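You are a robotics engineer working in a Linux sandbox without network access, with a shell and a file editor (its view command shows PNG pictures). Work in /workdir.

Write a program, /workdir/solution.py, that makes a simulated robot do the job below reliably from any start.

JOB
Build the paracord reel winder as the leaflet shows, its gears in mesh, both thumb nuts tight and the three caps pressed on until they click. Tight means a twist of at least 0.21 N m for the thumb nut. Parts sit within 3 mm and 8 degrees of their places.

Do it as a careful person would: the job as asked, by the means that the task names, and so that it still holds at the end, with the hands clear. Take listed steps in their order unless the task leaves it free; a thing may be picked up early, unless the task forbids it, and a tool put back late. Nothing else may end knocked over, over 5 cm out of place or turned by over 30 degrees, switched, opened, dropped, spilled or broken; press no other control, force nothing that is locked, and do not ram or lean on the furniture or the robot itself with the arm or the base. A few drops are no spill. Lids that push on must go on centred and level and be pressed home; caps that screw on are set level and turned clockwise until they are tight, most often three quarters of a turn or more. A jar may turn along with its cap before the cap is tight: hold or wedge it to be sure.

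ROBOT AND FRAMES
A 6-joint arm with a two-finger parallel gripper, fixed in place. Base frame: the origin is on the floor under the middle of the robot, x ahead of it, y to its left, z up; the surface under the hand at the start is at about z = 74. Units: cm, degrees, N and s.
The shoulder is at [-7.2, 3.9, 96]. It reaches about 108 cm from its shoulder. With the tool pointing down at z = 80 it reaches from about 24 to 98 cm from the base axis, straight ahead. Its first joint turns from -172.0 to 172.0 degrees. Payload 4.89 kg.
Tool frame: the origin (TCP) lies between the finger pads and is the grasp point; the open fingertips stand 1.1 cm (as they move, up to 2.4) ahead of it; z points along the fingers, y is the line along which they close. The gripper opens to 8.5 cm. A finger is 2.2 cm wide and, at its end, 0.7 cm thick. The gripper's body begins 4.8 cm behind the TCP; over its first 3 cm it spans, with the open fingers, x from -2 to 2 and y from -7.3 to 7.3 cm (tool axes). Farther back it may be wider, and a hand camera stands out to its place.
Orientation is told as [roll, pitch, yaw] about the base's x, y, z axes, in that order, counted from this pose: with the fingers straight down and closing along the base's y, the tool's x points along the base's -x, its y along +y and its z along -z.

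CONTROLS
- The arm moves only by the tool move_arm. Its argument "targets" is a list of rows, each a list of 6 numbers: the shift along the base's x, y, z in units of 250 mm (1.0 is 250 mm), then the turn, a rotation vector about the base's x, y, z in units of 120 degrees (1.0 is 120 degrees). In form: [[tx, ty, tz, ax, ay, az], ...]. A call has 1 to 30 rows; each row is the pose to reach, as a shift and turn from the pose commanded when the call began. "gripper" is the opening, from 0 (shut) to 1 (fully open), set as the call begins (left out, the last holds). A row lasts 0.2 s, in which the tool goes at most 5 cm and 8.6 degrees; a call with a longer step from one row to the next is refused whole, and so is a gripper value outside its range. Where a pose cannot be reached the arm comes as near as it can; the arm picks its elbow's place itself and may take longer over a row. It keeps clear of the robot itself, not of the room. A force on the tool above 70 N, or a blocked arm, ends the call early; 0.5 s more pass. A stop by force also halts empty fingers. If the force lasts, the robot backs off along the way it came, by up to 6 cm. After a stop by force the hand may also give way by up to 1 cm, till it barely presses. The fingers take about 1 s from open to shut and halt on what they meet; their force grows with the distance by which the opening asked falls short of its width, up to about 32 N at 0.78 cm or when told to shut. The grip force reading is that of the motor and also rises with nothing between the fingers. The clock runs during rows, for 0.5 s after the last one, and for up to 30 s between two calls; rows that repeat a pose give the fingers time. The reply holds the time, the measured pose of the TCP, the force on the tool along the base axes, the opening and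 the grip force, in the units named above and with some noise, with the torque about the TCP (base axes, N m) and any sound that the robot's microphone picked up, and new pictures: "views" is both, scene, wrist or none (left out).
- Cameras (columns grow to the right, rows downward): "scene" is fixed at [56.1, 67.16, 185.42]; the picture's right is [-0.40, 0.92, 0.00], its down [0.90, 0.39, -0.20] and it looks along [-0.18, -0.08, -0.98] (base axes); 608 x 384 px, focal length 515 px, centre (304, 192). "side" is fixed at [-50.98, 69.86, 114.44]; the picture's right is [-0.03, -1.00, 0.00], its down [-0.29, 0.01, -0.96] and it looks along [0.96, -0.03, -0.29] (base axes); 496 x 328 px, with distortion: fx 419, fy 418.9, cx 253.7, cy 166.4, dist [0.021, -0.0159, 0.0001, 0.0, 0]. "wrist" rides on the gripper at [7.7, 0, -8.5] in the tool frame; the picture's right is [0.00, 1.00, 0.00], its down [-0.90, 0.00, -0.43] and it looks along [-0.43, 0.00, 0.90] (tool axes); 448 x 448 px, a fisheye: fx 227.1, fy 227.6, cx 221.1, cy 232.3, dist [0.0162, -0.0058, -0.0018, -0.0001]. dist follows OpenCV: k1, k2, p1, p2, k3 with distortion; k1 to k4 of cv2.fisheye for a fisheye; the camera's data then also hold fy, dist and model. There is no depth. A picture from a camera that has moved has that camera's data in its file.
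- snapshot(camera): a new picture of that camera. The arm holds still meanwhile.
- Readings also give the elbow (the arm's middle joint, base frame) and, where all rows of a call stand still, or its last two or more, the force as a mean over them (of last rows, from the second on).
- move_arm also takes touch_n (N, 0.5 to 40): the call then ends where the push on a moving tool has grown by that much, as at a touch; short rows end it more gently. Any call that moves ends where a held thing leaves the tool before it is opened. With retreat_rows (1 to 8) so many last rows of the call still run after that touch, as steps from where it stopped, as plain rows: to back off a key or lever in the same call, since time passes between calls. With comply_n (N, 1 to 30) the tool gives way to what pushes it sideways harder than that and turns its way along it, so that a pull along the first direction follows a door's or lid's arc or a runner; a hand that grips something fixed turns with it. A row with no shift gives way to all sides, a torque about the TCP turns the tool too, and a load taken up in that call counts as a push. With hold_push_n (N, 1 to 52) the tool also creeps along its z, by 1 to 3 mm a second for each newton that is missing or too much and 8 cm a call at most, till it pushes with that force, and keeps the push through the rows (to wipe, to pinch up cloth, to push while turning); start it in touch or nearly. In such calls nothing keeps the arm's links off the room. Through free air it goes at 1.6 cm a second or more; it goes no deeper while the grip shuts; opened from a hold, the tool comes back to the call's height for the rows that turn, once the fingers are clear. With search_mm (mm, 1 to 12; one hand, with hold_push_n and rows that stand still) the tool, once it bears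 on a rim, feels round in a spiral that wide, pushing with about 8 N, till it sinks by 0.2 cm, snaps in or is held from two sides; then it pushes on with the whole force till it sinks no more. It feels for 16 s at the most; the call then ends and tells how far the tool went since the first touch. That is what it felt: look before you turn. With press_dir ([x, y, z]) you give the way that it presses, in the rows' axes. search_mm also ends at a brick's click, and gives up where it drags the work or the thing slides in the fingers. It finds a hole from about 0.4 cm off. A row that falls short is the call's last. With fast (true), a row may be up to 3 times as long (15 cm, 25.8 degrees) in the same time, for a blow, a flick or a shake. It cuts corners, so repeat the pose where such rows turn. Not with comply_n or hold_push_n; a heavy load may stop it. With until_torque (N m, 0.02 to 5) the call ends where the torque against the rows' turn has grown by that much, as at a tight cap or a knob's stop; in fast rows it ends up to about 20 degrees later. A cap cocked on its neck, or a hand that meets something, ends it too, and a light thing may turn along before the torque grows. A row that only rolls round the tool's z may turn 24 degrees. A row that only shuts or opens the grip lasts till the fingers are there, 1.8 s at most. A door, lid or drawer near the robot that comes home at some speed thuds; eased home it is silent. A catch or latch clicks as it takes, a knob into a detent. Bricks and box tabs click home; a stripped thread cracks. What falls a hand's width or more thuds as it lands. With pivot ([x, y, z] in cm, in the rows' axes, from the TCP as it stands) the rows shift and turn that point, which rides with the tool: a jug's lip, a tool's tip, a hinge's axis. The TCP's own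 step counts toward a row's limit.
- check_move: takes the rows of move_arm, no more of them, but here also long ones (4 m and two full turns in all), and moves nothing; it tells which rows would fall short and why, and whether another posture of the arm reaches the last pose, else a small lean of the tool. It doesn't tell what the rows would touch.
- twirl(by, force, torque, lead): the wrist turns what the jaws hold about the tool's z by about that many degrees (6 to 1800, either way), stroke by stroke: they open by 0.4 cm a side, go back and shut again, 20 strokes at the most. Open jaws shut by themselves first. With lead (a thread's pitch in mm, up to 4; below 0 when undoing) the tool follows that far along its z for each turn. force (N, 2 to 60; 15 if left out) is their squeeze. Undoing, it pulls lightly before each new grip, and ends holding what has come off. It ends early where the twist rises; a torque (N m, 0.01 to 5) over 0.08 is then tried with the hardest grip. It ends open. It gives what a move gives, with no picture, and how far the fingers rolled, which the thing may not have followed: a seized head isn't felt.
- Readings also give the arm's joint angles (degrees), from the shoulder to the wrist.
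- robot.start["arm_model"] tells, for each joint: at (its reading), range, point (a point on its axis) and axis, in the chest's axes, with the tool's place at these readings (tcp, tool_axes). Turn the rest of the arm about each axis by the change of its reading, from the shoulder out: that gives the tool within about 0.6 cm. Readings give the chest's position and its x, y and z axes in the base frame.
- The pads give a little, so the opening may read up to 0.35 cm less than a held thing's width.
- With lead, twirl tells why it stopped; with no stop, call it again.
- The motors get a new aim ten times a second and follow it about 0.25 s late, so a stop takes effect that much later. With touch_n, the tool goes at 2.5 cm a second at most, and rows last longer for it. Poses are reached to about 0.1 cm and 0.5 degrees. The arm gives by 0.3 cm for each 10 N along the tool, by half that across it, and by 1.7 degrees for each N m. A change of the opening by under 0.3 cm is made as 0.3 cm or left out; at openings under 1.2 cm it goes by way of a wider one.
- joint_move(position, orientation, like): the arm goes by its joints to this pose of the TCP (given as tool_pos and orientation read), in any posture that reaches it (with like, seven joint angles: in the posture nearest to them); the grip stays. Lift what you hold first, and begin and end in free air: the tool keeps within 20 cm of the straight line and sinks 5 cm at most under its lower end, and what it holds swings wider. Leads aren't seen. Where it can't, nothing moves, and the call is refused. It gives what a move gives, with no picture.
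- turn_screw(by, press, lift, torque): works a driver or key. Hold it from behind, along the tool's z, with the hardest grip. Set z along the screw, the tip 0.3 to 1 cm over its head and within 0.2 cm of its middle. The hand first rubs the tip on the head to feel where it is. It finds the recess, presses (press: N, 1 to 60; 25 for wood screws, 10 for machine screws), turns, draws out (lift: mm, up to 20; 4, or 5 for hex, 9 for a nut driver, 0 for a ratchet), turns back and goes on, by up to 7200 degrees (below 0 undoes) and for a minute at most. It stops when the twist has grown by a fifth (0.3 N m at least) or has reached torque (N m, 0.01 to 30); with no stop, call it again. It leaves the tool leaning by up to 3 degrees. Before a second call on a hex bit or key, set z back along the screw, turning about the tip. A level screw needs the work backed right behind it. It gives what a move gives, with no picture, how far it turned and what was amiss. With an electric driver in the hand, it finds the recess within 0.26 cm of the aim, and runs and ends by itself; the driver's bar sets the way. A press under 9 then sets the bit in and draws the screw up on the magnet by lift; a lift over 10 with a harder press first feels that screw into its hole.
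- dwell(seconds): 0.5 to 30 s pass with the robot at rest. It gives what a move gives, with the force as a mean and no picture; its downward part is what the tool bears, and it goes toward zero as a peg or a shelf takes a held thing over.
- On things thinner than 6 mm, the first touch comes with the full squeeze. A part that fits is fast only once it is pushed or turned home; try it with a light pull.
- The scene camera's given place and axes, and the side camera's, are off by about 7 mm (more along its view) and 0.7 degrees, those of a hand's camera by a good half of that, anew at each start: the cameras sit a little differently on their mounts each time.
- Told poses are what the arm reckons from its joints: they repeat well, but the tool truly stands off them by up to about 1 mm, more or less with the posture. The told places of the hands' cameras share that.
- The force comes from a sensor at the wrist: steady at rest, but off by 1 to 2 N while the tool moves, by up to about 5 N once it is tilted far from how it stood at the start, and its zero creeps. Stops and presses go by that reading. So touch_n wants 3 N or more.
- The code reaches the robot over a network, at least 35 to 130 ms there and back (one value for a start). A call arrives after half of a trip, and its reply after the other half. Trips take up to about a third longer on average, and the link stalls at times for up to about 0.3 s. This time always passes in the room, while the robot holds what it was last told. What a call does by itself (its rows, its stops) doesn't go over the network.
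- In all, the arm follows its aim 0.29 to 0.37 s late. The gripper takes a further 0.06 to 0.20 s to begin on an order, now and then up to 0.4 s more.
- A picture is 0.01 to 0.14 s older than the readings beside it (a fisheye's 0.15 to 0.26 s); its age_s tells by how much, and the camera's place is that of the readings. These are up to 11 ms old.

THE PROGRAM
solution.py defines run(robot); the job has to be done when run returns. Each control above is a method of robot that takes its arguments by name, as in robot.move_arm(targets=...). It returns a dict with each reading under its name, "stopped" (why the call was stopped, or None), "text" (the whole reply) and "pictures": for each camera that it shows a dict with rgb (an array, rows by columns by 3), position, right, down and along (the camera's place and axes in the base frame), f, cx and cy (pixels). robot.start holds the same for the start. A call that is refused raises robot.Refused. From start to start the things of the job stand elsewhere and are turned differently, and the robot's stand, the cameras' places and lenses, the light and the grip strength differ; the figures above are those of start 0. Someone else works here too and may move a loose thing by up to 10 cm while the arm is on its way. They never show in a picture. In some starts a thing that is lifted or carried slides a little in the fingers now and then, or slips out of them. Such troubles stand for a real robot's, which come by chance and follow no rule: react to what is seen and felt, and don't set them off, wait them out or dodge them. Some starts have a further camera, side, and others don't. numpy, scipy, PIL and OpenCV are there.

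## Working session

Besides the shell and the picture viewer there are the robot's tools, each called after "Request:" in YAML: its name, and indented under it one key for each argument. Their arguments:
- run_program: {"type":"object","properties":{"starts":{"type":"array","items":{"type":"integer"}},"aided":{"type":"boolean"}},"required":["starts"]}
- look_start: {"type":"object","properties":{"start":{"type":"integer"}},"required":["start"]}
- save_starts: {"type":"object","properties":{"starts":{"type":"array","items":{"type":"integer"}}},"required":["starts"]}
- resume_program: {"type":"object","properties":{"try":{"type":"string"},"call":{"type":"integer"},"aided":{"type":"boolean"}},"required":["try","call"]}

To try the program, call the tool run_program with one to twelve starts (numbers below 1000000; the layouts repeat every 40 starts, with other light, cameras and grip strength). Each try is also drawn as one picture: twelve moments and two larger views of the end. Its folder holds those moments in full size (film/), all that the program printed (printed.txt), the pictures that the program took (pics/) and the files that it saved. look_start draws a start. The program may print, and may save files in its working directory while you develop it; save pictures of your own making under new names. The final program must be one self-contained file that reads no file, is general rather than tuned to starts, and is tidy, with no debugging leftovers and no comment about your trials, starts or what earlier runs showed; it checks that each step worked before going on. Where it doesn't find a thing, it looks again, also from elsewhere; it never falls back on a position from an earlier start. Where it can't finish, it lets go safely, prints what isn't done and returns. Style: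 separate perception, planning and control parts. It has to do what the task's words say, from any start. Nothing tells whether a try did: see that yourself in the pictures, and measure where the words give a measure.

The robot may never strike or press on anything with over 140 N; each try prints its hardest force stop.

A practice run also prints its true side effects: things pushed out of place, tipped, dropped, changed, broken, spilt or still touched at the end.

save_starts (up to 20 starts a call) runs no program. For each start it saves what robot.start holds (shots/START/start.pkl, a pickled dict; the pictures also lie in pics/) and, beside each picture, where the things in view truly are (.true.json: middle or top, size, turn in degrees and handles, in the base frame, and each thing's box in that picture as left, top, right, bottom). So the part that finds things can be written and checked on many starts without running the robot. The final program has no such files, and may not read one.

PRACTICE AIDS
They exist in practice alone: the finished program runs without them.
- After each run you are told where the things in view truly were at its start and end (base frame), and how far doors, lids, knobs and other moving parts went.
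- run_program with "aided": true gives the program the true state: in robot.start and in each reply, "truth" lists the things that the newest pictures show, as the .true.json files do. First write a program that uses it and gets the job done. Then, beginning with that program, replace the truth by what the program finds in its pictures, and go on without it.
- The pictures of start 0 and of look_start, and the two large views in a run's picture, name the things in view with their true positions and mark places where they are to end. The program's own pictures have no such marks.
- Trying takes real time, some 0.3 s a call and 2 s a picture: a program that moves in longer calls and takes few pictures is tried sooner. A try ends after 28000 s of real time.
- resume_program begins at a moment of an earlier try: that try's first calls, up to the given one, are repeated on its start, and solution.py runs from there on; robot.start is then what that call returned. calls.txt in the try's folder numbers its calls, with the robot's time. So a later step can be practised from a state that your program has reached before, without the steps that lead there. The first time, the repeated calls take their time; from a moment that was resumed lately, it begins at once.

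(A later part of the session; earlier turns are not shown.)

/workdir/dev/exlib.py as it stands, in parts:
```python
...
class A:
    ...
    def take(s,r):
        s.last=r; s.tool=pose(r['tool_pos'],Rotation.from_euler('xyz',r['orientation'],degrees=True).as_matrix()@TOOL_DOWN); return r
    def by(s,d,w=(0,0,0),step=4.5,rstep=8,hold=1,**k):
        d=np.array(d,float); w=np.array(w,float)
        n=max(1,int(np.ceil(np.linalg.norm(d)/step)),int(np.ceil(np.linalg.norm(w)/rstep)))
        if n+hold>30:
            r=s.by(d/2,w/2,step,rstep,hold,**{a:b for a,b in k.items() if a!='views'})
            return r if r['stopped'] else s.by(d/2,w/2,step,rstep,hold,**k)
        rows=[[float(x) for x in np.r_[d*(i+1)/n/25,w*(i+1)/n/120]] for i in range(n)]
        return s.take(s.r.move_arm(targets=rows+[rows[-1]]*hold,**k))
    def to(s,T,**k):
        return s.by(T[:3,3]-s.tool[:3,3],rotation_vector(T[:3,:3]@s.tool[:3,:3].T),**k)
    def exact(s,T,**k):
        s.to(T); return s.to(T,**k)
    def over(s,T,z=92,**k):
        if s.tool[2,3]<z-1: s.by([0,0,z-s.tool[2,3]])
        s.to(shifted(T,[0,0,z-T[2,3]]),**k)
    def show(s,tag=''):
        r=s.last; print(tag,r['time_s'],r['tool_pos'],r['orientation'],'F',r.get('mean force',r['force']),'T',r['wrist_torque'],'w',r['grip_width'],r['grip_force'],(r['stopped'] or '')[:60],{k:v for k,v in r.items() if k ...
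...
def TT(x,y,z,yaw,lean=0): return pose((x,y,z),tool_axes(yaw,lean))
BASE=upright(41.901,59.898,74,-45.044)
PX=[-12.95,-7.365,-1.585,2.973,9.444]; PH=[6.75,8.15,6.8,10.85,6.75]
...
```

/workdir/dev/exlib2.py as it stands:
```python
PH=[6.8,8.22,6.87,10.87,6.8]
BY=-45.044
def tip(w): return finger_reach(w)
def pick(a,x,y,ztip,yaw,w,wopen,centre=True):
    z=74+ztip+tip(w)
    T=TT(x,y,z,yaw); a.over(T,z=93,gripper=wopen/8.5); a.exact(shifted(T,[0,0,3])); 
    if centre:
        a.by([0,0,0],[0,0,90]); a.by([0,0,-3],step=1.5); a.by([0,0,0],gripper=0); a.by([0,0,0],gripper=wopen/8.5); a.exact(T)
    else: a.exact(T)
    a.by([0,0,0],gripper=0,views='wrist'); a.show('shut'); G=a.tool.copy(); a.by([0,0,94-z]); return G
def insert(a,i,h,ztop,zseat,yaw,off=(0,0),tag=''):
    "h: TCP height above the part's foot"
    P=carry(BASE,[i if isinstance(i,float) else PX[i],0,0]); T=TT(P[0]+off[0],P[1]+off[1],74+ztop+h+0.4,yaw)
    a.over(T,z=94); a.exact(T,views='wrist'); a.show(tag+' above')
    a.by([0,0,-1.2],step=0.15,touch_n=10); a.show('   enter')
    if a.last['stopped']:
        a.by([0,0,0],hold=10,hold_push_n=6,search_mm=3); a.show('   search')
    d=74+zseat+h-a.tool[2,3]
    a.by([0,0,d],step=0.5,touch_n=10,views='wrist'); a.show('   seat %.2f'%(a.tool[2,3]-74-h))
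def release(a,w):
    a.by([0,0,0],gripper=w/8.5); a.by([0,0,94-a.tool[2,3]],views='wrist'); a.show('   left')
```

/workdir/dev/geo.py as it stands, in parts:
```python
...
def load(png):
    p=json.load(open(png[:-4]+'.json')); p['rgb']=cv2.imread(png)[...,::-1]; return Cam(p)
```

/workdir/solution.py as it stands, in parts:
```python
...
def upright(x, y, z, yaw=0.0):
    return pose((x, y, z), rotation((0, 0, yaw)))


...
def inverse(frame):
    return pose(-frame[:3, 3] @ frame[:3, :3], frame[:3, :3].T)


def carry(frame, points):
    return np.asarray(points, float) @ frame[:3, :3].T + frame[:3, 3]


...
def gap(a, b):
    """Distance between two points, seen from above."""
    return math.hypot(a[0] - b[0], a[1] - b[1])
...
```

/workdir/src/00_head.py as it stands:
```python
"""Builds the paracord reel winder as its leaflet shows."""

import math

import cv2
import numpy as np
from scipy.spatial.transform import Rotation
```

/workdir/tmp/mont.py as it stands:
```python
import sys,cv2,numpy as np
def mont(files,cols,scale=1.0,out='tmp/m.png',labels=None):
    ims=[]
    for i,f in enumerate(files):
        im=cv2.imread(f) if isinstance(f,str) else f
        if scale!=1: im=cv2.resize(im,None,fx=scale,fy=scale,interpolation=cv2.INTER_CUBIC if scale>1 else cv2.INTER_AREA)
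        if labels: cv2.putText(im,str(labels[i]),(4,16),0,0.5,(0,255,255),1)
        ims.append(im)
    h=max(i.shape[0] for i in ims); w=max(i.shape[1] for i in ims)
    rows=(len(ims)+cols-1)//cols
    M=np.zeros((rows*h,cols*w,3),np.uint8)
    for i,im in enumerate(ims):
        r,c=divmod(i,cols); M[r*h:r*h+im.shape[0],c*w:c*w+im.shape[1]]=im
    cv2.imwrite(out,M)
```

View /workdir/tmp/m.png

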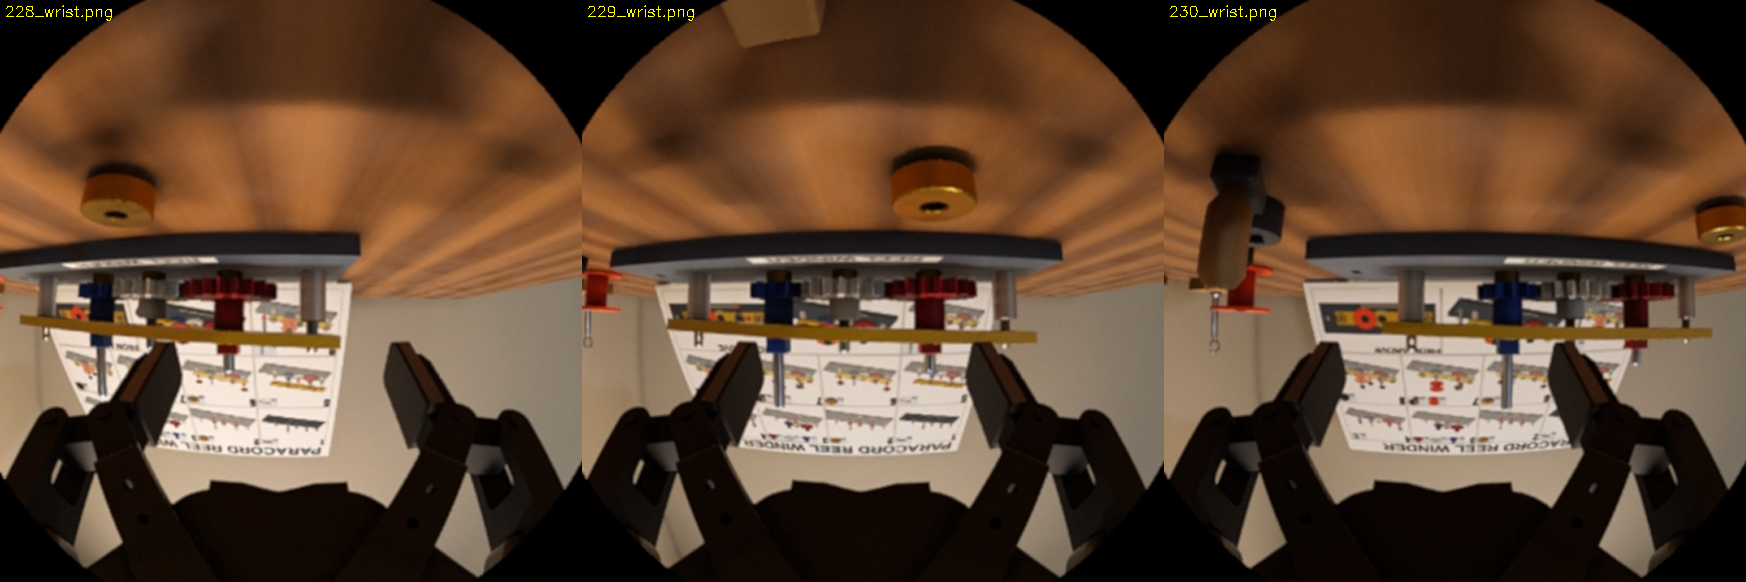

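Request:
resume_program:
  try: "011_start0"
  call: 204
  aided: true

```text
start 0: the program ran to its end; ended at 531 s after 26 calls; force stops 0; side effects: none; picture: runs/012_start0/film.png
truly, at the start (base frame, cm): winder base middle [41.9, 59.9, 79.4], turned -45.0 degrees; shaft bush middle [19.5, 62.8, 74.4], turned -129.0 degrees; large gear middle [22.3, 80.9, 76.3], turned 123.0 degrees; shaft bush middle [34.0, 84.8, 74.4], turned 54.0 degrees; middle gear middle [25.9, 96.1, 75.2], turned -149.0 degrees; shaft bush middle [15.1, 92.2, 74.4], turned 92.0 degrees; small gear middle [18.1, 71.4, 76.3], turned 90.0 degrees; pillar middle [7.2, 72.3, 75.7], turned 28.0 degrees; pillar middle [30.8, 77.6, 75.7], turned -57.0 degrees; bridge plate middle [20.3, 52.8, 75.6], turned -43.0 degrees; crank middle [44.5, 41.8, 76.0], turned 15.0 degrees; winder reel middle [63.1, 43.4, 76.0], turned 136.0 degrees; cord guide middle [74.5, 40.7, 78.9], turned -38.0 degrees; shaft cap middle [54.0, 42.2, 74.7], turned 172.0 degrees; shaft cap middle [63.6, 30.5, 74.7], turned 118.0 degrees; shaft cap middle [37.8, 36.6, 74.7], turned -146.0 degrees
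truly, at the end (base frame, cm): winder base middle [41.9, 59.9, 79.4], turned -45.0 degrees; large gear middle [36.7, 65.1, 78.6], turned 45.0 degrees; middle gear middle [40.7, 61.0, 77.5], turned -95.0 degrees; small gear middle [44.0, 57.8, 78.6], turned 46.0 degrees; pillar middle [32.7, 69.1, 77.1], turned -21.0 degrees; pillar middle [48.6, 53.2, 77.1], turned -102.0 degrees; bridge plate middle [40.7, 61.2, 79.2], turned -45.0 degrees; crank middle [44.5, 41.8, 76.0], turned 15.0 degrees; winder reel middle [63.1, 43.4, 76.0], turned 136.0 degrees; cord guide middle [74.5, 40.7, 78.9], turned -38.0 degrees; shaft cap middle [54.0, 42.2, 74.7], turned 172.0 degrees; shaft cap middle [63.6, 30.5, 74.7], turned 118.0 degrees; shaft cap middle [37.8, 36.6, 74.7], turned -146.0 degrees; thumb nut middle [32.7, 69.1, 80.5], turned 99.0 degrees; thumb nut middle [71.7, 32.8, 74.7], turned 0.0 degrees; plate rest middle [20.3, 52.8, 74.6], turned -43.0 degrees
p_width: 4.22
grip_force: 0.0
joint angles: [58.3, 43.1, 0.0, 77.5, 120.8, 89.8, 13.3]
elbow: [20.59, 25.12, 127.0]
chest position: [0.0, 0.01, 96.01]
chest axes: [[1.0, 0.0, 0.0], [0.0, 1.0, 0.0], [0.0, 0.0, 1.0]]
fingers rolled: 360.0
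strokes: 4
[('winder base', [41.9, 59.9, 79.4], -45.0, 0), ('thumb nut', [32.7, 69.1, 80.9], 94.0, 0), ('thumb nut', [71.7, 32.8, 74.7], 0.0, 0)]
twirl 6.14 465.7 [32.67, 68.95, 82.82] [0.9, -0.4, 45.1] F [0.3, 0.52, -0.36] T [-0.03, 0.02, -0.01] w 4.22 0.1  {'fingers rolled': 360.0, 'strokes': 4}
time_s: 465.7
tool_pos: [32.67, 68.95, 82.82]
orientation: [0.9, -0.4, 45.1]
force: [0.2, 0.3, -0.4]
mean force: [0.3, 0.52, -0.36]
wrist_torque: [-0.03, 0.02, -0.01]
grip_width: 4.22
grip_force: 0.1
joint angles: [58.1, 42.7, 0.0, 78.4, 121.7, 89.3, 13.1]
elbow: [20.6, 24.91, 127.2]
chest position: [0.0, 0.01, 96.01]
chest axes: [[1.0, 0.0, 0.0], [0.0, 1.0, 0.0], [0.0, 0.0, 1.0]]
fingers rolled: 360.0
strokes: 4
[('winder base', [41.9, 59.9, 79.4], -45.0, 0), ('thumb nut', [32.7, 69.1, 80.8], 94.0, 0), ('thumb nut', [71.7, 32.8, 74.7], 0.0, 0)]
twirl 6.03 497.2 [32.77, 68.98, 82.71] [1.7, -0.6, 45.2] F [0.31, 0.35, -1.08] T [-0.03, 0.04, -0.01] w 4.22 0.1  {'fingers rolled': 360.0, 'strokes': 4}
time_s: 497.2
tool_pos: [32.77, 68.98, 82.71]
orientation: [1.7, -0.6, 45.2]
force: [0.3, 0.3, -1.2]
mean force: [0.31, 0.35, -1.08]
wrist_torque: [-0.03, 0.04, -0.01]
grip_width: 4.22
grip_force: 0.1
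joint angles: [57.9, 42.7, 0.0, 78.8, 122.5, 88.5, 12.7]
elbow: [20.69, 24.8, 127.19]
chest position: [0.0, 0.01, 96.01]
chest axes: [[1.0, 0.0, 0.0], [0.0, 1.0, 0.0], [0.0, 0.0, 1.0]]
fingers rolled: 360.0
strokes: 4
[('winder base', [41.9, 59.9, 79.4], -45.0, 0), ('thumb nut', [32.7, 69.1, 80.7], 96.0, 0), ('thumb nut', [71.7, 32.8, 74.7], 0.0, 0)]
twirl 5.94 528.1 [32.76, 68.97, 82.62] [2.2, -0.1, 45.2] F [0.42, 0.23, -0.64] T [-0.01, 0.13, 0.0] w 4.15 0.0  {'fingers rolled': 360.0, 'strokes': 4}
time_s: 528.1
tool_pos: [32.76, 68.97, 82.62]
orientation: [2.2, -0.1, 45.2]
force: [0.9, 0.1, -0.8]
mean force: [0.42, 0.23, -0.64]
wrist_torque: [-0.01, 0.13, 0.0]
grip_width: 4.15
grip_force: 0.0
joint angles: [57.7, 42.8, 0.0, 78.6, 122.0, 87.9, 12.5]
elbow: [20.9, 24.79, 127.21]
chest position: [0.0, 0.01, 96.01]
chest axes: [[1.0, 0.0, 0.0], [0.0, 1.0, 0.0], [0.0, 0.0, 1.0]]
fingers rolled: 360.0
strokes: 4
[('winder base', [41.9, 59.9, 79.4], -45.0, 0), ('thumb nut', [32.7, 69.1, 80.5], 99.0, 0), ('thumb nut', [71.7, 32.8, 74.7], 0.0, 0)]
```

```bash
cd /workdir && grep -v "^\(chest\|elbow\|joint\|grip_\|tool_pos\|time_s\|orient\|force\|mean\|wrist\|strokes\|fingers\)" runs/012_start0/printed.txt | cut -c1-220 | head -8; tail -3 runs/012_start0/calls.txt
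cat > dev/ex9.py <<'EOF'
def run(robot):
    a=A(robot); h=2.68
    P=carry(BASE,[PX[0],0,0]); 
    a.exact(TT(P[0],P[1],a.tool[2,3],45))
    for k in range(2):
        a.take(robot.twirl(by=1800,force=15,torque=0.3,lead=1.25)); a.show('twirl %.2f'%(a.tool[2,3]-74-h)); print(a.last['text'].split('time_s')[0],a.last['text'].split('chest axes')[1][60:])
        a.by([0,0,0],views='wrist'); print([ (t['name'],t['centre'],t['yaw'],t.get('tilt')) for t in a.last['truth'] if t['name'] in('thumb nut','winder base')])
        if a.last['stopped'] or k==0: break
    a.exact(TT(P[0],P[1],a.tool[2,3],45)); a.by([0,0,0],gripper=0); a.show('shut')
    for k in range(12):
        a.by([0,0,0],[0,0,-2],hold=2); a.show('turn')
        if abs(a.last['wrist_torque'][2])>0.45: break
    a.by([0,0,0],gripper=.5)
    a.by([0,0,10],views='wrist'); print([ (t['name'],t['centre'],t['yaw'],t.get('tilt')) for t in a.last['truth'] if t['name'] in('thumb nut','winder base')])
EOF
cat src/00_head.py src/1*.py src/20*.py dev/exlib.py dev/exlib2.py dev/ex9.py > solution.py
```

```text
shut 394.2 [30.39, 55.81, 76.68] [-0.2, 0.1, -0.3] F [0.71, 0.0, -0.65] T [-0.01, 0.06, -0.01] w 2.79 32.0  
above 400.7 [32.78, 69.08, 83.91] [-0.2, 0.0, 44.7] F [-0.7, 0.4, -0.9] T [-0.06, -0.1, 0.0] w 2.79 31.6  
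   enter 6.36 403.2 [32.76, 69.06, 83.04] [0.2, -0.1, 44.7] F [0.8, -0.2, -0.8] T [-0.03, 0.04, -0.01] w 2.79 31.8 stopped in row 10: the force on the tool changed by as much  
   push 6.36 405.1 [32.75, 69.06, 83.04] [0.1, -0.2, 44.6] F [-0.52, -0.66, 4.01] T [-0.14, -0.04, -0.02] w 2.79 31.3  
twirl 6.24 434.6 [32.78, 69.09, 82.92] [0.2, -0.1, 45.1] F [0.38, 0.28, -0.86] T [-0.02, 0.06, -0.01] w 4.22 0.0  {'fingers rolled': 360.0, 'strokes': 4}
[('winder base', [41.9, 59.9, 79.4], -45.0, 0), ('thumb nut', [32.7, 69.1, 80.9], 94.0, 0), ('thumb nut', [71.7, 32.8, 74.7], 0.0, 0)]
twirl 6.14 465.7 [32.67, 68.95, 82.82] [0.9, -0.4, 45.1] F [0.3, 0.52, -0.36] T [-0.03, 0.02, -0.01] w 4.22 0.1  {'fingers rolled': 360.0, 'strokes': 4}
[('winder base', [41.9, 59.9, 79.4], -45.0, 0), ('thumb nut', [32.7, 69.1, 80.8], 94.0, 0), ('thumb nut', [71.7, 32.8, 74.7], 0.0, 0)]
228 528.1 s twirl
229 529.2 s move_arm
230 530.8 s move_arm
```

Request:
resume_program:
  try: "012_start0"
  call: 229
  aided: true

```text
start 0: the program ran to its end; ended at 628 s after 21 calls; force stops 0; side effects: none; picture: runs/013_start0/film.png
truly, at the start (base frame, cm): winder base middle [41.9, 59.9, 79.4], turned -45.0 degrees; shaft bush middle [19.5, 62.8, 74.4], turned -129.0 degrees; large gear middle [22.3, 80.9, 76.3], turned 123.0 degrees; shaft bush middle [34.0, 84.8, 74.4], turned 54.0 degrees; middle gear middle [25.9, 96.1, 75.2], turned -149.0 degrees; shaft bush middle [15.1, 92.2, 74.4], turned 92.0 degrees; small gear middle [18.1, 71.4, 76.3], turned 90.0 degrees; pillar middle [7.2, 72.3, 75.7], turned 28.0 degrees; pillar middle [30.8, 77.6, 75.7], turned -57.0 degrees; bridge plate middle [20.3, 52.8, 75.6], turned -43.0 degrees; crank middle [44.5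, 41.8, 76.0], turned 15.0 degrees; winder reel middle [63.1, 43.4, 76.0], turned 136.0 degrees; cord guide middle [74.5, 40.7, 78.9], turned -38.0 degrees; shaft cap middle [54.0, 42.2, 74.7], turned 172.0 degrees; shaft cap middle [63.6, 30.5, 74.7], turned 118.0 degrees; shaft cap middle [37.8, 36.6, 74.7], turned -146.0 degrees
truly, at the end (base frame, cm): winder base middle [41.9, 59.9, 79.4], turned -45.0 degrees; large gear middle [36.7, 65.1, 78.6], turned 45.0 degrees; middle gear middle [40.7, 61.0, 77.5], turned -95.0 degrees; small gear middle [44.0, 57.8, 78.6], turned 46.0 degrees; pillar middle [32.7, 69.1, 77.1], turned -21.0 degrees; pillar middle [48.6, 53.2, 77.1], turned -102.0 degrees; bridge plate middle [40.7, 61.2, 79.2], turned -45.0 degrees; crank middle [44.5, 41.8, 76.0], turned 15.0 degrees; winder reel middle [63.1, 43.4, 76.0], turned 136.0 degrees; cord guide middle [74.5, 40.7, 78.9], turned -38.0 degrees; shaft cap middle [54.0, 42.2, 74.7], turned 172.0 degrees; shaft cap middle [63.6, 30.5, 74.7], turned 118.0 degrees; shaft cap middle [37.8, 36.6, 74.7], turned -146.0 degrees; thumb nut middle [32.7, 69.1, 80.3], turned 68.0 degrees; thumb nut middle [71.7, 32.8, 74.7], turned 0.0 degrees; plate rest middle [20.3, 52.8, 74.6], turned -43.0 degrees
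twirl 5.62 602.5 [32.7, 69.03, 82.3] [-0.1, -1.0, 126.3] F [0.58, 0.57, -0.61] T [-0.11, 0.13, 0.0] w 4.15 0.1 the twist at the wrist rose to the torque asked for {'fingers rolled': 728.0, 'strokes': 8}
 s rolled: 728.0
strokes: 8
stopped: the twist at the wrist rose to the torque asked for
[('winder base', [41.9, 59.9, 79.4], -45.0, 0), ('thumb nut', [32.7, 69.1, 80.3], 70.0, 0), ('thumb nut', [71.7, 32.8, 74.7], 0.0, 0)]
shut 609.4 [32.75, 69.07, 82.31] [0.0, 0.0, 45.1] F [-0.1, 0.9, -0.36] T [-0.13, 0.12, -0.06] w 2.79 32.1  
turn 610.7 [32.76, 69.08, 82.31] [0.0, 0.0, 43.3] F [0.61, -0.03, 0.07] T [-0.03, -0.03, 0.14] w 2.79 31.8  
turn 612.0 [32.76, 69.08, 82.31] [0.0, 0.0, 41.2] F [0.55, -0.01, -0.82] T [-0.07, 0.02, 0.11] w 2.75 31.6  
turn 613.3 [32.77, 69.08, 82.31] [0.0, 0.0, 39.4] F [0.22, 0.02, -0.76] T [-0.06, -0.06, 0.18] w 2.75 31.3  
turn 614.6 [32.77, 69.08, 82.31] [0.0, 0.0, 37.4] F [0.4, 0.26, -0.49] T [-0.09, 0.07, 0.19] w 2.75 31.3  
turn 615.9 [32.77, 69.07, 82.31] [0.0, 0.0, 35.5] F [0.51, -0.13, -0.43] T [0.09, 0.02, 0.23] w 2.75 31.7  
turn 617.2 [32.77, 69.07, 82.3] [0.0, 0.0, 33.5] F [0.59, 0.51, -0.45] T [0.07, 0.12, 0.25] w 2.75 31.6  
turn 618.5 [32.77, 69.07, 82.3] [0.0, 0.0, 31.4] F [0.86, 0.19, -0.23] T [-0.12, 0.06, 0.32] w 2.75 31.8  
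turn 619.8 [32.78, 69.07, 82.3] [0.0, 0.0, 29.3] F [0.71, 0.11, -0.26] T [-0.01, 0.15, 0.19] w 2.75 31.7  
turn 621.0 [32.78, 69.07, 82.3] [0.0, 0.0, 27.6] F [0.56, 0.0, 0.08] T [-0.06, 0.06, 0.2] w 2.79 32.0  
turn 622.4 [32.78, 69.07, 82.3] [0.0, 0.0, 25.3] F [0.61, -0.06, -0.3] T [0.03, 0.11, 0.18] w 2.79 31.7  
turn 623.6 [32.78, 69.06, 82.3] [0.0, 0.0, 23.5] F [0.47, 0.21, -0.32] T [0.07, 0.13, 0.13] w 2.79 31.8  
turn 624.9 [32.78, 69.06, 82.29] [0.0, 0.0, 21.1] F [0.23, -0.36, -0.45] T [-0.05, 0.06, 0.15] w 2.79 32.0  
[('winder base', [41.9, 59.9, 79.4], -45.0, 0), ('thumb nut', [32.7, 69.1, 80.3], 68.0, 0), ('thumb nut', [71.7, 32.8, 74.7], 0.0, 0)]
```

```bash
cd /workdir && tail -1 runs/013_start0/calls.txt
cat > dev/ex10.py <<'EOF'
def where(robot,a,name,near):
    a.by([0,0,0],views='both')
    return min([t for t in a.last['truth'] if t['name']==name],key=lambda t:gap(t['centre'],near))
def seat(a,H,G,ztop,zseat,tag):
    z=lambda:(a.tool@H)[2,3]-74
    a.over(G(ztop+.4),z=97); a.exact(G(ztop+.4),views='wrist'); a.show(tag+' above')
    a.by([0,0,zseat-.3-z()],step=.25,touch_n=10,views='wrist'); a.show('  z %.2f'%z())
    return z
def run(robot):
    a=A(robot)
    G0=pick(a,63.134,43.388,1.5,46.3,6.2,8.3,centre=False); H=inverse(G0)@upright(63.134,43.388,74,46.3); a.by([0,0,3])
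    z=seat(a,H,lambda z:BASE@upright(PX[3],0,z,90)@inverse(H),10.9,5.75,'reel')
    a.by([0,0,0],hold=5,hold_push_n=10); a.show('  z %.2f'%z()); release(a,7.5)
    G0=pick(a,45.952,42.183,0.25,15.2,3.06,5,centre=False); H=inverse(G0)@upright(45.952,42.183,74,15.2); a.by([0,0,3])
    z=seat(a,H,lambda z:BASE@upright(PX[1],0,z,90)@inverse(H),8.25,5.75,'crank')
    a.by([0,0,0],hold=5,hold_push_n=10); a.show('  z %.2f'%z()); release(a,4.2)
    for (x,y),i in (((37.805,36.645),1),((54.0,42.2),2)):
        G0=pick(a,x,y,0.4,0,2.36,4.5); H=inverse(G0)@upright(x,y,74,0); a.by([0,0,3])
        z=seat(a,H,lambda z:BASE@upright(PX[i],0,z,0)@inverse(H),PH[i],PH[i]-1.2,'cap')
        for k in range(7):
            a.by([0,0,-.2],hold=2); a.show('  z %.2f'%z())
            if a.last['force'][2]>35: break
        release(a,3.3)
    G0=pick(a,74.473,40.698,5.8,-37.8+90,0.94,3,centre=False); H=inverse(G0)@upright(74.473,40.698,74,-37.8); a.by([0,0,3])
    z=seat(a,H,lambda z:BASE@upright(13.43,0,z,0)@inverse(H),1.0,-0.2,'guide')
    for k in range(4):
        a.by([0,0,-.2],hold=2); a.show('  z %.2f'%z())
        if a.last['force'][2]>30: break
    release(a,2)
    a.to(TT(36,54,94,45),views='both')
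EOF
cat src/00_head.py src/1*.py src/20*.py dev/exlib.py dev/exlib2.py dev/ex10.py > solution.py
```

```text
250 627.9 s move_arm
```

Request:
resume_program:
  try: "013_start0"
  call: 250
  aided: true

```text
start 0: the program ran to its end; ended at 794 s after 99 calls; force stops 0; side effects: none; picture: runs/014_start0/film.png
truly, at the start (base frame, cm): winder base middle [41.9, 59.9, 79.4], turned -45.0 degrees; shaft bush middle [19.5, 62.8, 74.4], turned -129.0 degrees; large gear middle [22.3, 80.9, 76.3], turned 123.0 degrees; shaft bush middle [34.0, 84.8, 74.4], turned 54.0 degrees; middle gear middle [25.9, 96.1, 75.2], turned -149.0 degrees; shaft bush middle [15.1, 92.2, 74.4], turned 92.0 degrees; small gear middle [18.1, 71.4, 76.3], turned 90.0 degrees; pillar middle [7.2, 72.3, 75.7], turned 28.0 degrees; pillar middle [30.8, 77.6, 75.7], turned -57.0 degrees; bridge plate middle [20.3, 52.8, 75.6], turned -43.0 degrees; crank middle [44.5, 41.8, 76.0], turned 15.0 degrees; winder reel middle [63.1, 43.4, 76.0], turned 136.0 degrees; cord guide middle [74.5, 40.7, 78.9], turned -38.0 degrees; shaft cap middle [54.0, 42.2, 74.7], turned 172.0 degrees; shaft cap middle [63.6, 30.5, 74.7], turned 118.0 degrees; shaft cap middle [37.8, 36.6, 74.7], turned -146.0 degrees
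truly, at the end (base frame, cm): winder base middle [41.9, 59.9, 79.4], turned -45.0 degrees; large gear middle [36.7, 65.1, 78.6], turned 45.0 degrees; middle gear middle [40.7, 61.0, 77.5], turned -95.0 degrees; small gear middle [44.0, 57.8, 78.6], turned 46.0 degrees; pillar middle [32.7, 69.1, 77.1], turned -21.0 degrees; pillar middle [48.6, 53.2, 77.1], turned -102.0 degrees; bridge plate middle [40.7, 61.2, 79.2], turned -45.0 degrees; crank middle [35.6, 64.0, 81.8], turned 45.0 degrees; winder reel middle [44.0, 57.8, 81.8], turned 135.0 degrees; cord guide middle [74.5, 40.7, 78.9], turned -38.0 degrees; shaft cap middle [40.8, 61.0, 80.7], turned 125.0 degrees; shaft cap middle [63.6, 30.5, 74.7], turned 118.0 degrees; shaft cap middle [36.7, 65.1, 82.1], turned 169.0 degrees; thumb nut middle [32.7, 69.1, 80.3], turned 68.0 degrees; thumb nut middle [71.7, 32.8, 74.7], turned 0.0 degrees; plate rest middle [20.3, 52.8, 74.6], turned -43.0 degrees
7] T [-0.02, 0.03, 0.01] w 2.35 31.8 stopped in row 9: the force on the tool changed by as much a {'heard': 'snap'}
  z 6.01 751.5 [40.78, 60.97, 82.82] [0.3, -0.3, -44.8] F [0.01, -0.64, 2.0] T [-0.07, 0.1, 0.02] w 2.35 31.5  
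  z 6.01 752.7 [40.78, 60.97, 82.82] [0.3, -0.2, -44.8] F [-0.56, -1.09, 6.54] T [-0.01, 0.08, 0.03] w 2.35 32.0  
  z 6.01 754.0 [40.78, 60.97, 82.82] [0.3, -0.3, -44.8] F [-1.31, -2.04, 10.71] T [-0.03, 0.13, 0.02] w 2.35 31.7  
  z 6.01 755.3 [40.78, 60.97, 82.82] [0.3, -0.2, -44.9] F [-1.92, -2.99, 14.77] T [-0.12, 0.16, -0.03] w 2.35 32.1  
  z 6.00 756.6 [40.78, 60.97, 82.81] [0.4, -0.2, -44.8] F [-2.82, -4.11, 19.03] T [-0.1, 0.14, 0.01] w 2.35 32.0  
  z 6.00 757.9 [40.78, 60.97, 82.81] [0.4, -0.2, -44.8] F [-3.58, -4.94, 23.07] T [-0.09, 0.12, 0.03] w 2.35 31.2  
  z 5.82 759.2 [40.78, 60.95, 82.63] [0.4, -0.3, -44.8] F [-3.79, -5.09, 23.8] T [-0.12, 0.17, 0.04] w 2.35 31.7  
   left 762.9 [40.82, 60.99, 92.88] [0.3, -0.3, -44.8] F [0.4, 0.2, -0.4] T [-0.03, 0.05, -0.01] w 3.26 0.0  
shut 774.4 [71.88, 44.01, 86.79] [-0.1, -0.8, 51.8] F [0.49, -0.06, -0.84] T [0.08, 0.05, -0.01] w 0.0 25.9  {'hardest press of base, trunk or arm so far': '52 N', 'stops so far': 5}
guide above 781.5 [49.26, 54.03, 88.2] [0.0, -0.7, 44.6] F [0.6, -0.2, -0.1] T [0.05, 0.09, 0.02] w 0.0 25.4  {'hardest press of base, trunk or arm so far': '52 N', 'stops so far': 5}
  z -0.44 784.0 [49.29, 54.04, 86.36] [0.0, -0.7, 44.6] F [0.5, -0.1, 0.3] T [0.02, 0.07, 0.02] w 0.0 25.7  {'hardest press of base, trunk or arm so far': '52 N', 'stops so far': 5}
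  z -0.65 785.3 [49.28, 54.05, 86.15] [0.0, -0.7, 44.6] F [-0.2, 0.36, 0.29] T [-0.06, 0.01, 0.01] w 0.0 25.5  {'hardest press of base, trunk or arm so far': '52 N', 'stops so far': 5}
  z -0.87 786.5 [49.28, 54.06, 85.93] [0.0, -0.7, 44.6] F [0.31, 0.77, 0.22] T [-0.16, 0.02, 0.0] w 0.0 26.1  {'hardest press of base, trunk or arm so far': '52 N', 'stops so far': 5}
  z -1.06 787.9 [49.28, 54.07, 85.74] [0.0, -0.7, 44.6] F [0.12, 0.5, -0.01] T [-0.11, 0.06, 0.0] w 0.0 26.1  {'hardest press of base, trunk or arm so far': '52 N', 'stops so far': 5}
  z -1.22 789.2 [49.28, 54.03, 85.58] [0.0, -0.7, 44.6] F [0.44, 0.29, 0.07] T [-0.06, 0.03, 0.01] w 0.0 25.9  {'hardest press of base, trunk or arm so far': '52 N', 'stops so far': 5}
   left 792.0 [49.2, 54.02, 94.06] [0.0, -0.7, 44.6] F [0.6, 1.1, -1.3] T [-0.15, 0.08, -0.01] w 2.01 0.1  {'hardest press of base, trunk or arm so far': '52 N', 'stops so far': 5}
```

```bash
cd /workdir && sed -e 's/\[[^]]*\] \[[^]]*\] F/F/' runs/014_start0/printed.txt | cut -c1-190 | head -28; python3 -c "
import sys,glob; sys.path.insert(0,'tmp')
from mont import mont
f=sorted(glob.glob('runs/014_start0/pics/*_wrist.png')); f=[x for x in f if int(x[-13:-10])>260]; print(len(f))
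mont(f[:16],4,0.9,'tmp/m.png',labels=[x[-13:] for x in f])"
```

```text
shut 637.9 F [0.22, 0.41, -0.11] T [-0.02, -0.02, 0.0] w 6.15 31.0  
reel above 645.2 F [0.1, 0.5, -0.6] T [-0.07, 0.01, 0.01] w 6.15 31.5  
  z 5.75 650.9 F [-0.6, -1.2, 6.3] T [-0.04, 0.05, 0.01] w 6.15 31.7  
  z 5.76 652.8 F [-0.51, -1.24, 9.24] T [-0.02, -0.07, 0.01] w 6.15 31.5  
   left 656.2 F [1.0, 0.2, -1.1] T [-0.04, 0.14, -0.01] w 7.51 0.0  
shut 664.4 F [0.36, 0.25, -0.21] T [-0.06, 0.04, 0.0] w 3.09 31.6  
crank above 671.9 F [0.6, 0.1, -0.4] T [-0.02, 0.09, 0.0] w 3.09 31.6  
  z 5.79 675.4 F [0.1, -1.5, 7.3] T [-0.05, 0.14, 0.0] w 3.09 31.8  
  z 5.79 677.3 F [-0.67, -1.6, 9.44] T [-0.15, 0.12, 0.0] w 3.09 32.0  
   left 680.8 F [-0.8, 0.0, -1.1] T [0.0, -0.12, -0.02] w 4.25 0.0  
shut 699.3 F [0.28, 0.07, -0.22] T [-0.01, 0.09, 0.0] w 2.35 31.6  
cap above 707.0 F [0.2, -0.4, -0.1] T [0.06, 0.02, 0.0] w 2.35 31.3  
  z 8.00 708.9 F [-0.3, 0.5, -0.5] T [-0.07, 0.11, -0.01] w 2.35 31.6 stopped in row 6: the force on the tool changed by as much a 
  z 7.79 710.2 F [-0.58, -0.13, -0.2] T [0.0, 0.02, 0.01] w 2.35 31.7  
  z 7.58 711.5 F [0.49, -0.18, -0.29] T [0.03, 0.11, 0.02] w 2.35 31.7  
  z 7.50 712.8 F [0.41, 0.16, 1.77] T [-0.07, 0.1, 0.0] w 2.35 31.9  
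  z 7.48 714.0 F [-0.1, -0.5, 5.7] T [-0.06, 0.11, 0.01] w 2.35 31.9  
  z 7.37 715.4 F [-0.83, -1.45, 9.76] T [-0.21, 0.09, 0.02] w 2.35 32.2  {'heard': 'snap'}
  z 7.36 716.7 F [-3.4, -3.1, 12.74] T [-0.28, 0.11, 0.01] w 2.35 32.5  
  z 7.36 718.0 F [-4.13, -4.29, 16.75] T [-0.23, 0.21, 0.02] w 2.35 31.8  
   left 721.4 F [0.6, 0.1, -0.8] T [-0.01, 0.08, -0.01] w 3.26 0.0  
shut 740.4 F [-0.09, 0.44, -0.69] T [-0.04, 0.0, 0.0] w 2.35 31.3  
cap above 747.8 F [-0.3, -0.6, -0.3] T [0.09, -0.05, 0.0] w 2.35 31.7  
  z 6.01 750.1 F [0.1, -0.7, -1.7] T [-0.02, 0.03, 0.01] w 2.35 31.8 stopped in row 9: the force on the tool changed by as much a {'heard': 'snap'}
  z 6.01 751.5 F [0.01, -0.64, 2.0] T [-0.07, 0.1, 0.02] w 2.35 31.5  
  z 6.01 752.7 F [-0.56, -1.09, 6.54] T [-0.01, 0.08, 0.03] w 2.35 32.0  
  z 6.01 754.0 F [-1.31, -2.04, 10.71] T [-0.03, 0.13, 0.02] w 2.35 31.7  
  z 6.01 755.3 F [-1.92, -2.99, 14.77] T [-0.12, 0.16, -0.03] w 2.35 32.1  
22
```

View /workdir/tmp/m.png

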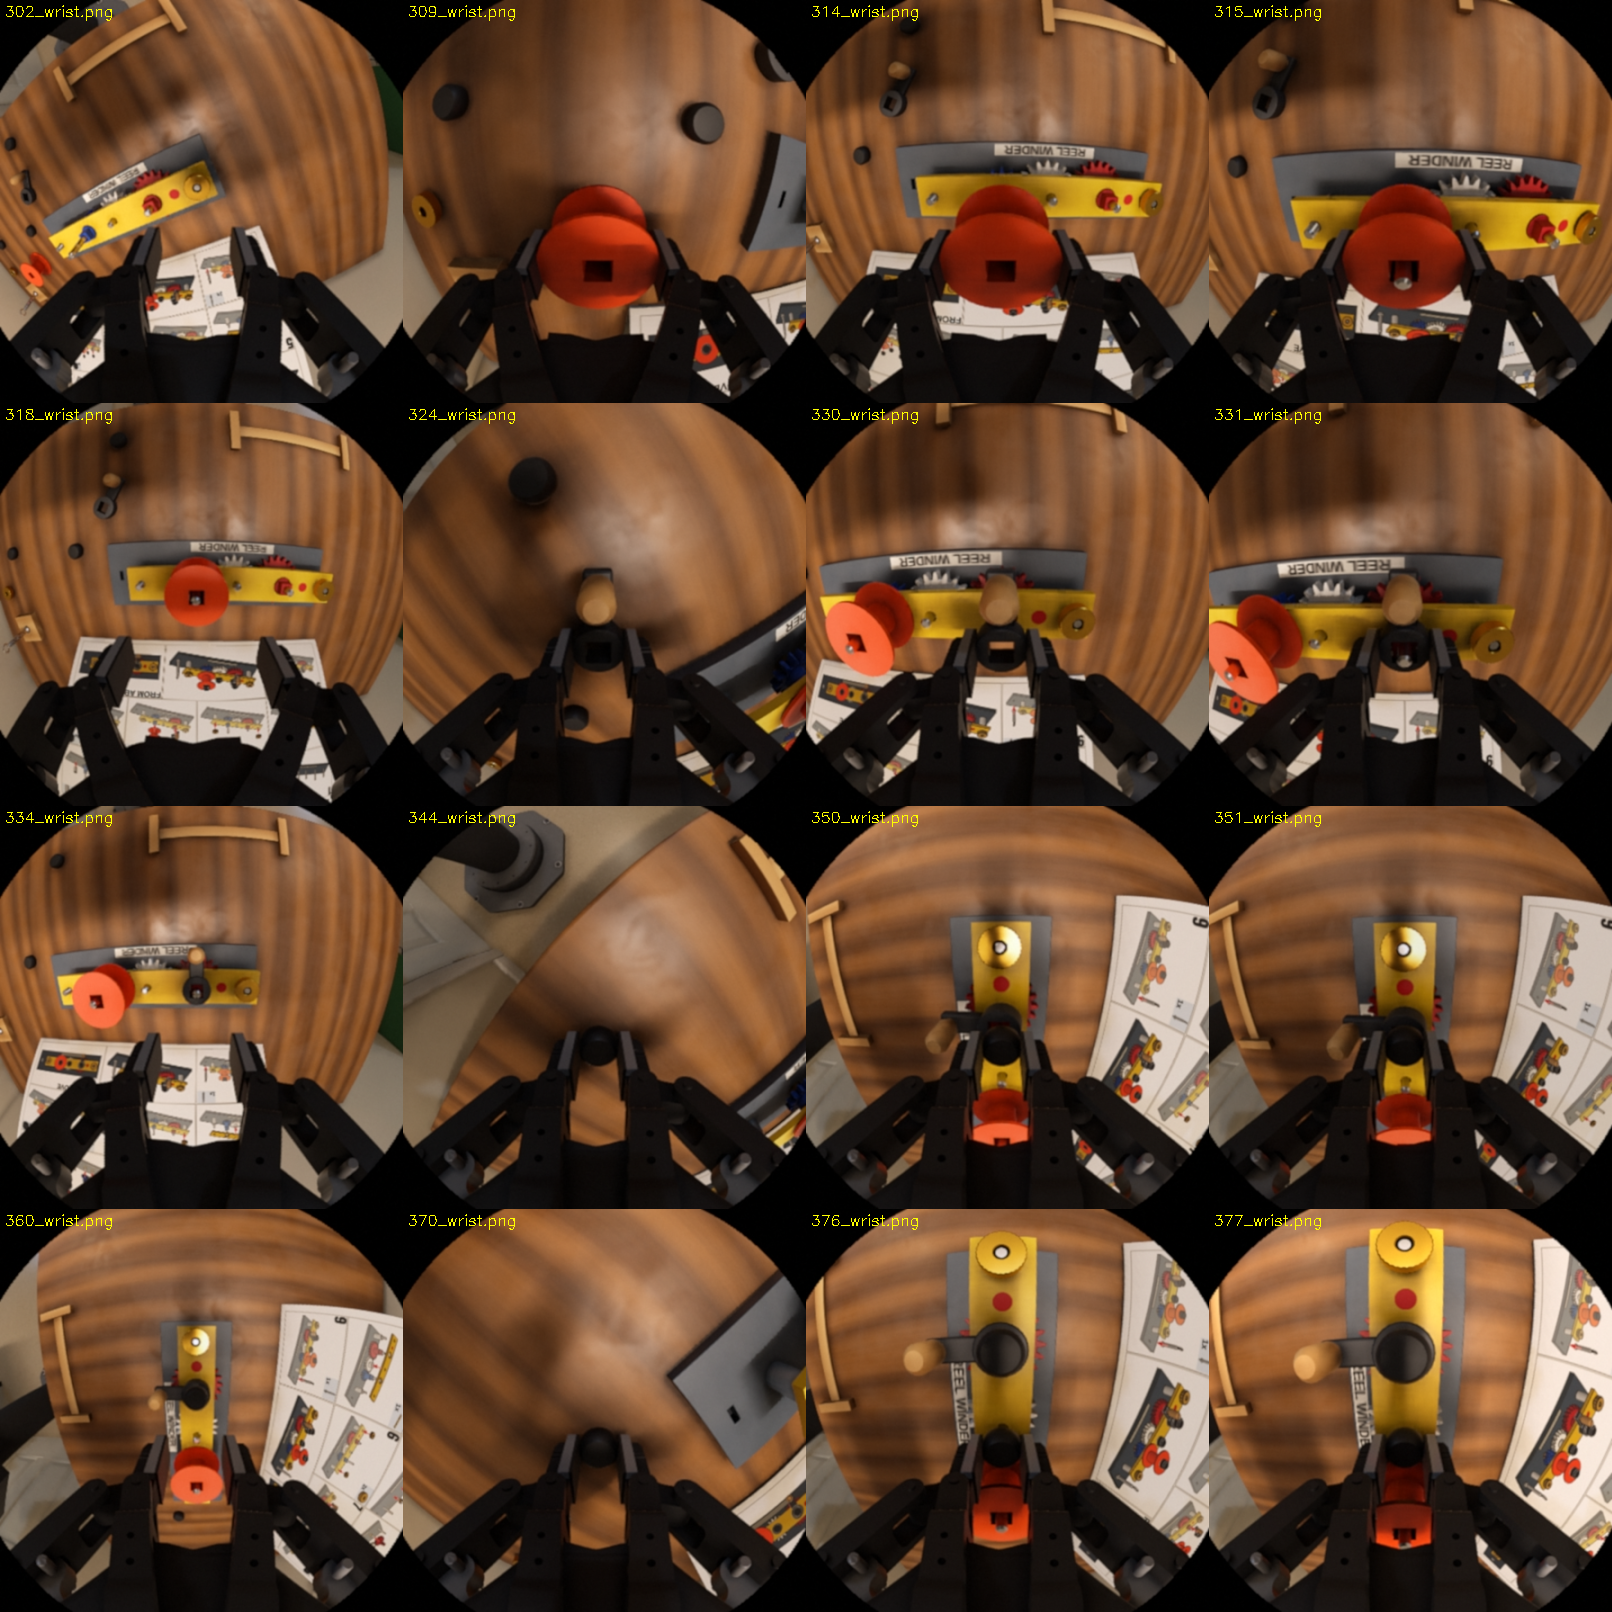

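```bash
cd /workdir
python3 - <<'EOF'
import pickle,numpy as np
np.set_printoptions(precision=2,suppress=True,linewidth=200)
s=pickle.load(open('/workdir/shots/0/start.pkl','rb'))
print(s.keys()); print(s['arm_model'])
for i in range(40):
    s=pickle.load(open(f'/workdir/shots/{i}/start.pkl','rb')); m=s['arm_model']
    J=m['joints'] if 'joints' in m else m
    print(i,s['chest position'],s['tool_pos'],s['orientation'],s['joint angles'],J[0]['point'],list(s['pictures'])) if i%3==0 else None
EOF
sed -n '29,40p' runs/014_start0/printed.txt | grep -n "shut" | cut -c1-200
```

```text
dict_keys(['stopped', 'text', 'time_s', 'tool_pos', 'orientation', 'force', 'wrist_torque', 'grip_width', 'grip_force', 'joint angles', 'elbow', 'chest position', 'chest axes', 'pictures', 'arm_model'])
{'at': [73.73, 13.37, 0.0, 79.3, 92.64, 90.0, 73.77], 'range': [[-170.0, 170.0], [-95.0, 112.0], [0.0, 0.0], [2.0, 164.0], [-66.0, 273.0], [-170.0, 170.0], [-175.0, 175.0]], 'point': [[6.0, 0.0, 0.0], [-7.25, 3.87, 0.0], [-7.25, 3.87, 0.0], [8.08, 9.63, 41.35], [19.05, 47.22, 39.52], [6.86, 50.78, 39.52], [9.66, 60.37, 29.52]], 'axis': [[0.0, 0.0, 1.0], [-0.96, 0.2801, 0.0], [0.0, 0.0, 0.0], [-0.96, 0.2801, 0.0], [0.96, -0.2801, 0.0], [-0.2801, -0.96, 0.0005], [-0.0001, -0.0005, -1.0]], 'slides': [False, False, False, False, False, False, False], 'tcp': [9.66, 60.36, 15.31], 'tool_axes': [[-1.0, 0.0006, 0.0001], [0.0006, 1.0, -0.0005], [-0.0001, -0.0005, -1.0]]}
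5:shut 774.4 [71.88, 44.01, 86.79] [-0.1, -0.8, 51.8] F [0.49, -0.06, -0.84] T [0.08, 0.05, -0.01] w 0.0 25.9  {'hardest press of base, trunk or arm so far': '52 N', 'stops so far': 5}Traceback (most recent call last):
  File "<stdin>", line 8, in <module>
KeyError: 0
```

```bash
cd /workdir && python3 - <<'EOF'
import pickle,numpy as np
np.set_printoptions(precision=2,suppress=True,linewidth=200)
for i in range(0,40,3):
    s=pickle.load(open(f'/workdir/shots/{i}/start.pkl','rb')); m=s['arm_model']
    P=np.array(m['point'])
    print(i,s['chest position'],s['tool_pos'],s['orientation'],s['joint angles'],P[0],np.linalg.norm(np.diff(P,axis=0),axis=1),list(s['pictures']),s['grip_force'])
EOF
python3 -c "
import sys; sys.path.insert(0,'/workdir/tmp')
from mont import mont
mont([f'/workdir/shots/{i}/pics/000_scene.png' for i in range(0,20)],4,0.66,'/workdir/tmp/m.png',labels=list(range(20)))"
```

```text
0 [0.0, 0.01, 96.01] [9.67, 60.37, 111.31] [0.0, 0.0, 0.0] [73.7, 13.4, 0.0, 79.3, 92.6, 90.0, 73.8] [6. 0. 0.] [13.8   0.   44.47 39.2  12.7  14.14] ['scene', 'wrist', 'side'] 0.1
3 [-0.02, 0.02, 96.01] [51.36, 37.75, 109.78] [0.0, 0.0, 0.0] [26.6, 11.5, 0.0, 83.9, 95.4, 90.0, 26.6] [6. 0. 0.] [13.81  0.   44.47 39.2  12.7  14.15] ['scene', 'wrist', 'side'] 0.0
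6 [-0.01, 0.01, 96.01] [4.77, 58.62, 107.15] [0.0, 0.0, 0.0] [78.0, 11.4, 0.0, 87.8, 99.2, 90.0, 78.0] [6. 0. 0.] [13.8   0.   44.47 39.2  12.7  14.14] ['scene', 'wrist', 'side'] 0.0
9 [0.0, -0.01, 96.0] [55.92, 3.93, 105.99] [0.0, 0.0, 0.0] [-11.0, -0.1, 0.0, 102.3, 102.2, 90.0, -11.0] [6. 0. 0.] [13.8   0.   44.48 39.2  12.7  14.14] ['scene', 'wrist', 'side'] 0.0
12 [-0.01, 0.0, 96.01] [41.52, -43.66, 106.19] [0.0, 0.0, 0.2] [-64.7, 8.4, 0.0, 92.8, 101.3, 90.0, -64.8] [6. 0. 0.] [13.8   0.   44.47 39.19 12.7  14.13] ['scene', 'wrist', 'side'] 0.1
15 [-0.01, 0.02, 96.0] [58.23, 12.12, 104.22] [0.0, 0.0, -0.1] [-1.4, 5.4, 0.0, 99.2, 104.5, 90.0, -1.3] [6. 0. 0.] [13.8   0.   44.47 39.2  12.69 14.14] ['scene', 'wrist', 'side'] 0.1
18 [-0.02, 0.0, 95.99] [42.37, -22.66, 105.72] [0.0, 0.0, 0.0] [-50.1, -10.5, 0.0, 112.0, 101.6, 90.0, -50.1] [6. 0. 0.] [13.79  0.   44.47 39.19 12.7  14.15] ['scene', 'wrist', 'side'] 0.1
21 [0.01, 0.0, 96.01] [4.86, 44.0, 103.78] [-0.1, 0.1, -0.1] [73.7, -8.0, 0.0, 112.9, 104.8, 90.0, 73.8] [6. 0. 0.] [13.8   0.   44.48 39.2  12.7  14.13] ['scene', 'wrist', 'side'] 0.0
24 [0.01, -0.0, 96.0] [36.34, 27.59, 102.39] [0.0, 0.1, 0.0] [23.2, -12.1, 0.0, 118.3, 106.2, 90.0, 23.2] [6. 0. 0.] [13.79  0.   44.47 39.2  12.7  14.14] ['scene', 'wrist', 'side'] 0.0
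27 [-0.01, 0.02, 96.02] [44.06, 42.18, 106.86] [0.0, 0.0, 0.0] [34.3, 9.0, 0.0, 91.2, 100.2, 90.0, 34.3] [6. 0. 0.] [13.8   0.   44.48 39.2  12.71 14.14] ['scene', 'wrist', 'side'] 0.0
30 [0.01, 0.0, 95.99] [13.63, 56.87, 103.81] [0.0, 0.0, 0.0] [68.9, 10.6, 0.0, 93.8, 104.4, 90.0, 68.9] [6. 0. 0.] [13.8   0.   44.47 39.19 12.7  14.14] ['scene', 'wrist', 'side'] 0.1
33 [-0.01, -0.01, 96.01] [36.46, 26.65, 112.83] [0.0, 0.0, 0.0] [21.9, -15.0, 0.0, 105.0, 90.0, 90.0, 21.9] [6. 0. 0.] [13.8   0.   44.47 39.2  12.7  14.14] ['scene', 'wrist', 'side'] 0.2
36 [-0.01, -0.01, 96.0] [42.01, 33.17, 108.03] [0.0, -0.1, 0.0] [26.8, -2.2, 0.0, 101.4, 99.2, 90.1, 26.8] [6. 0. 0.] [13.8   0.   44.47 39.2  12.7  14.14] ['scene', 'wrist', 'side'] 0.0
39 [0.0, -0.01, 96.0] [53.88, 15.38, 104.97] [0.2, 0.1, 0.0] [2.3, 0.5, 0.0, 103.2, 103.7, 89.8, 2.3] [6. 0. 0.] [13.8   0.   44.47 39.2  12.7  14.15] ['scene', 'wrist', 'side'] 0.0
```

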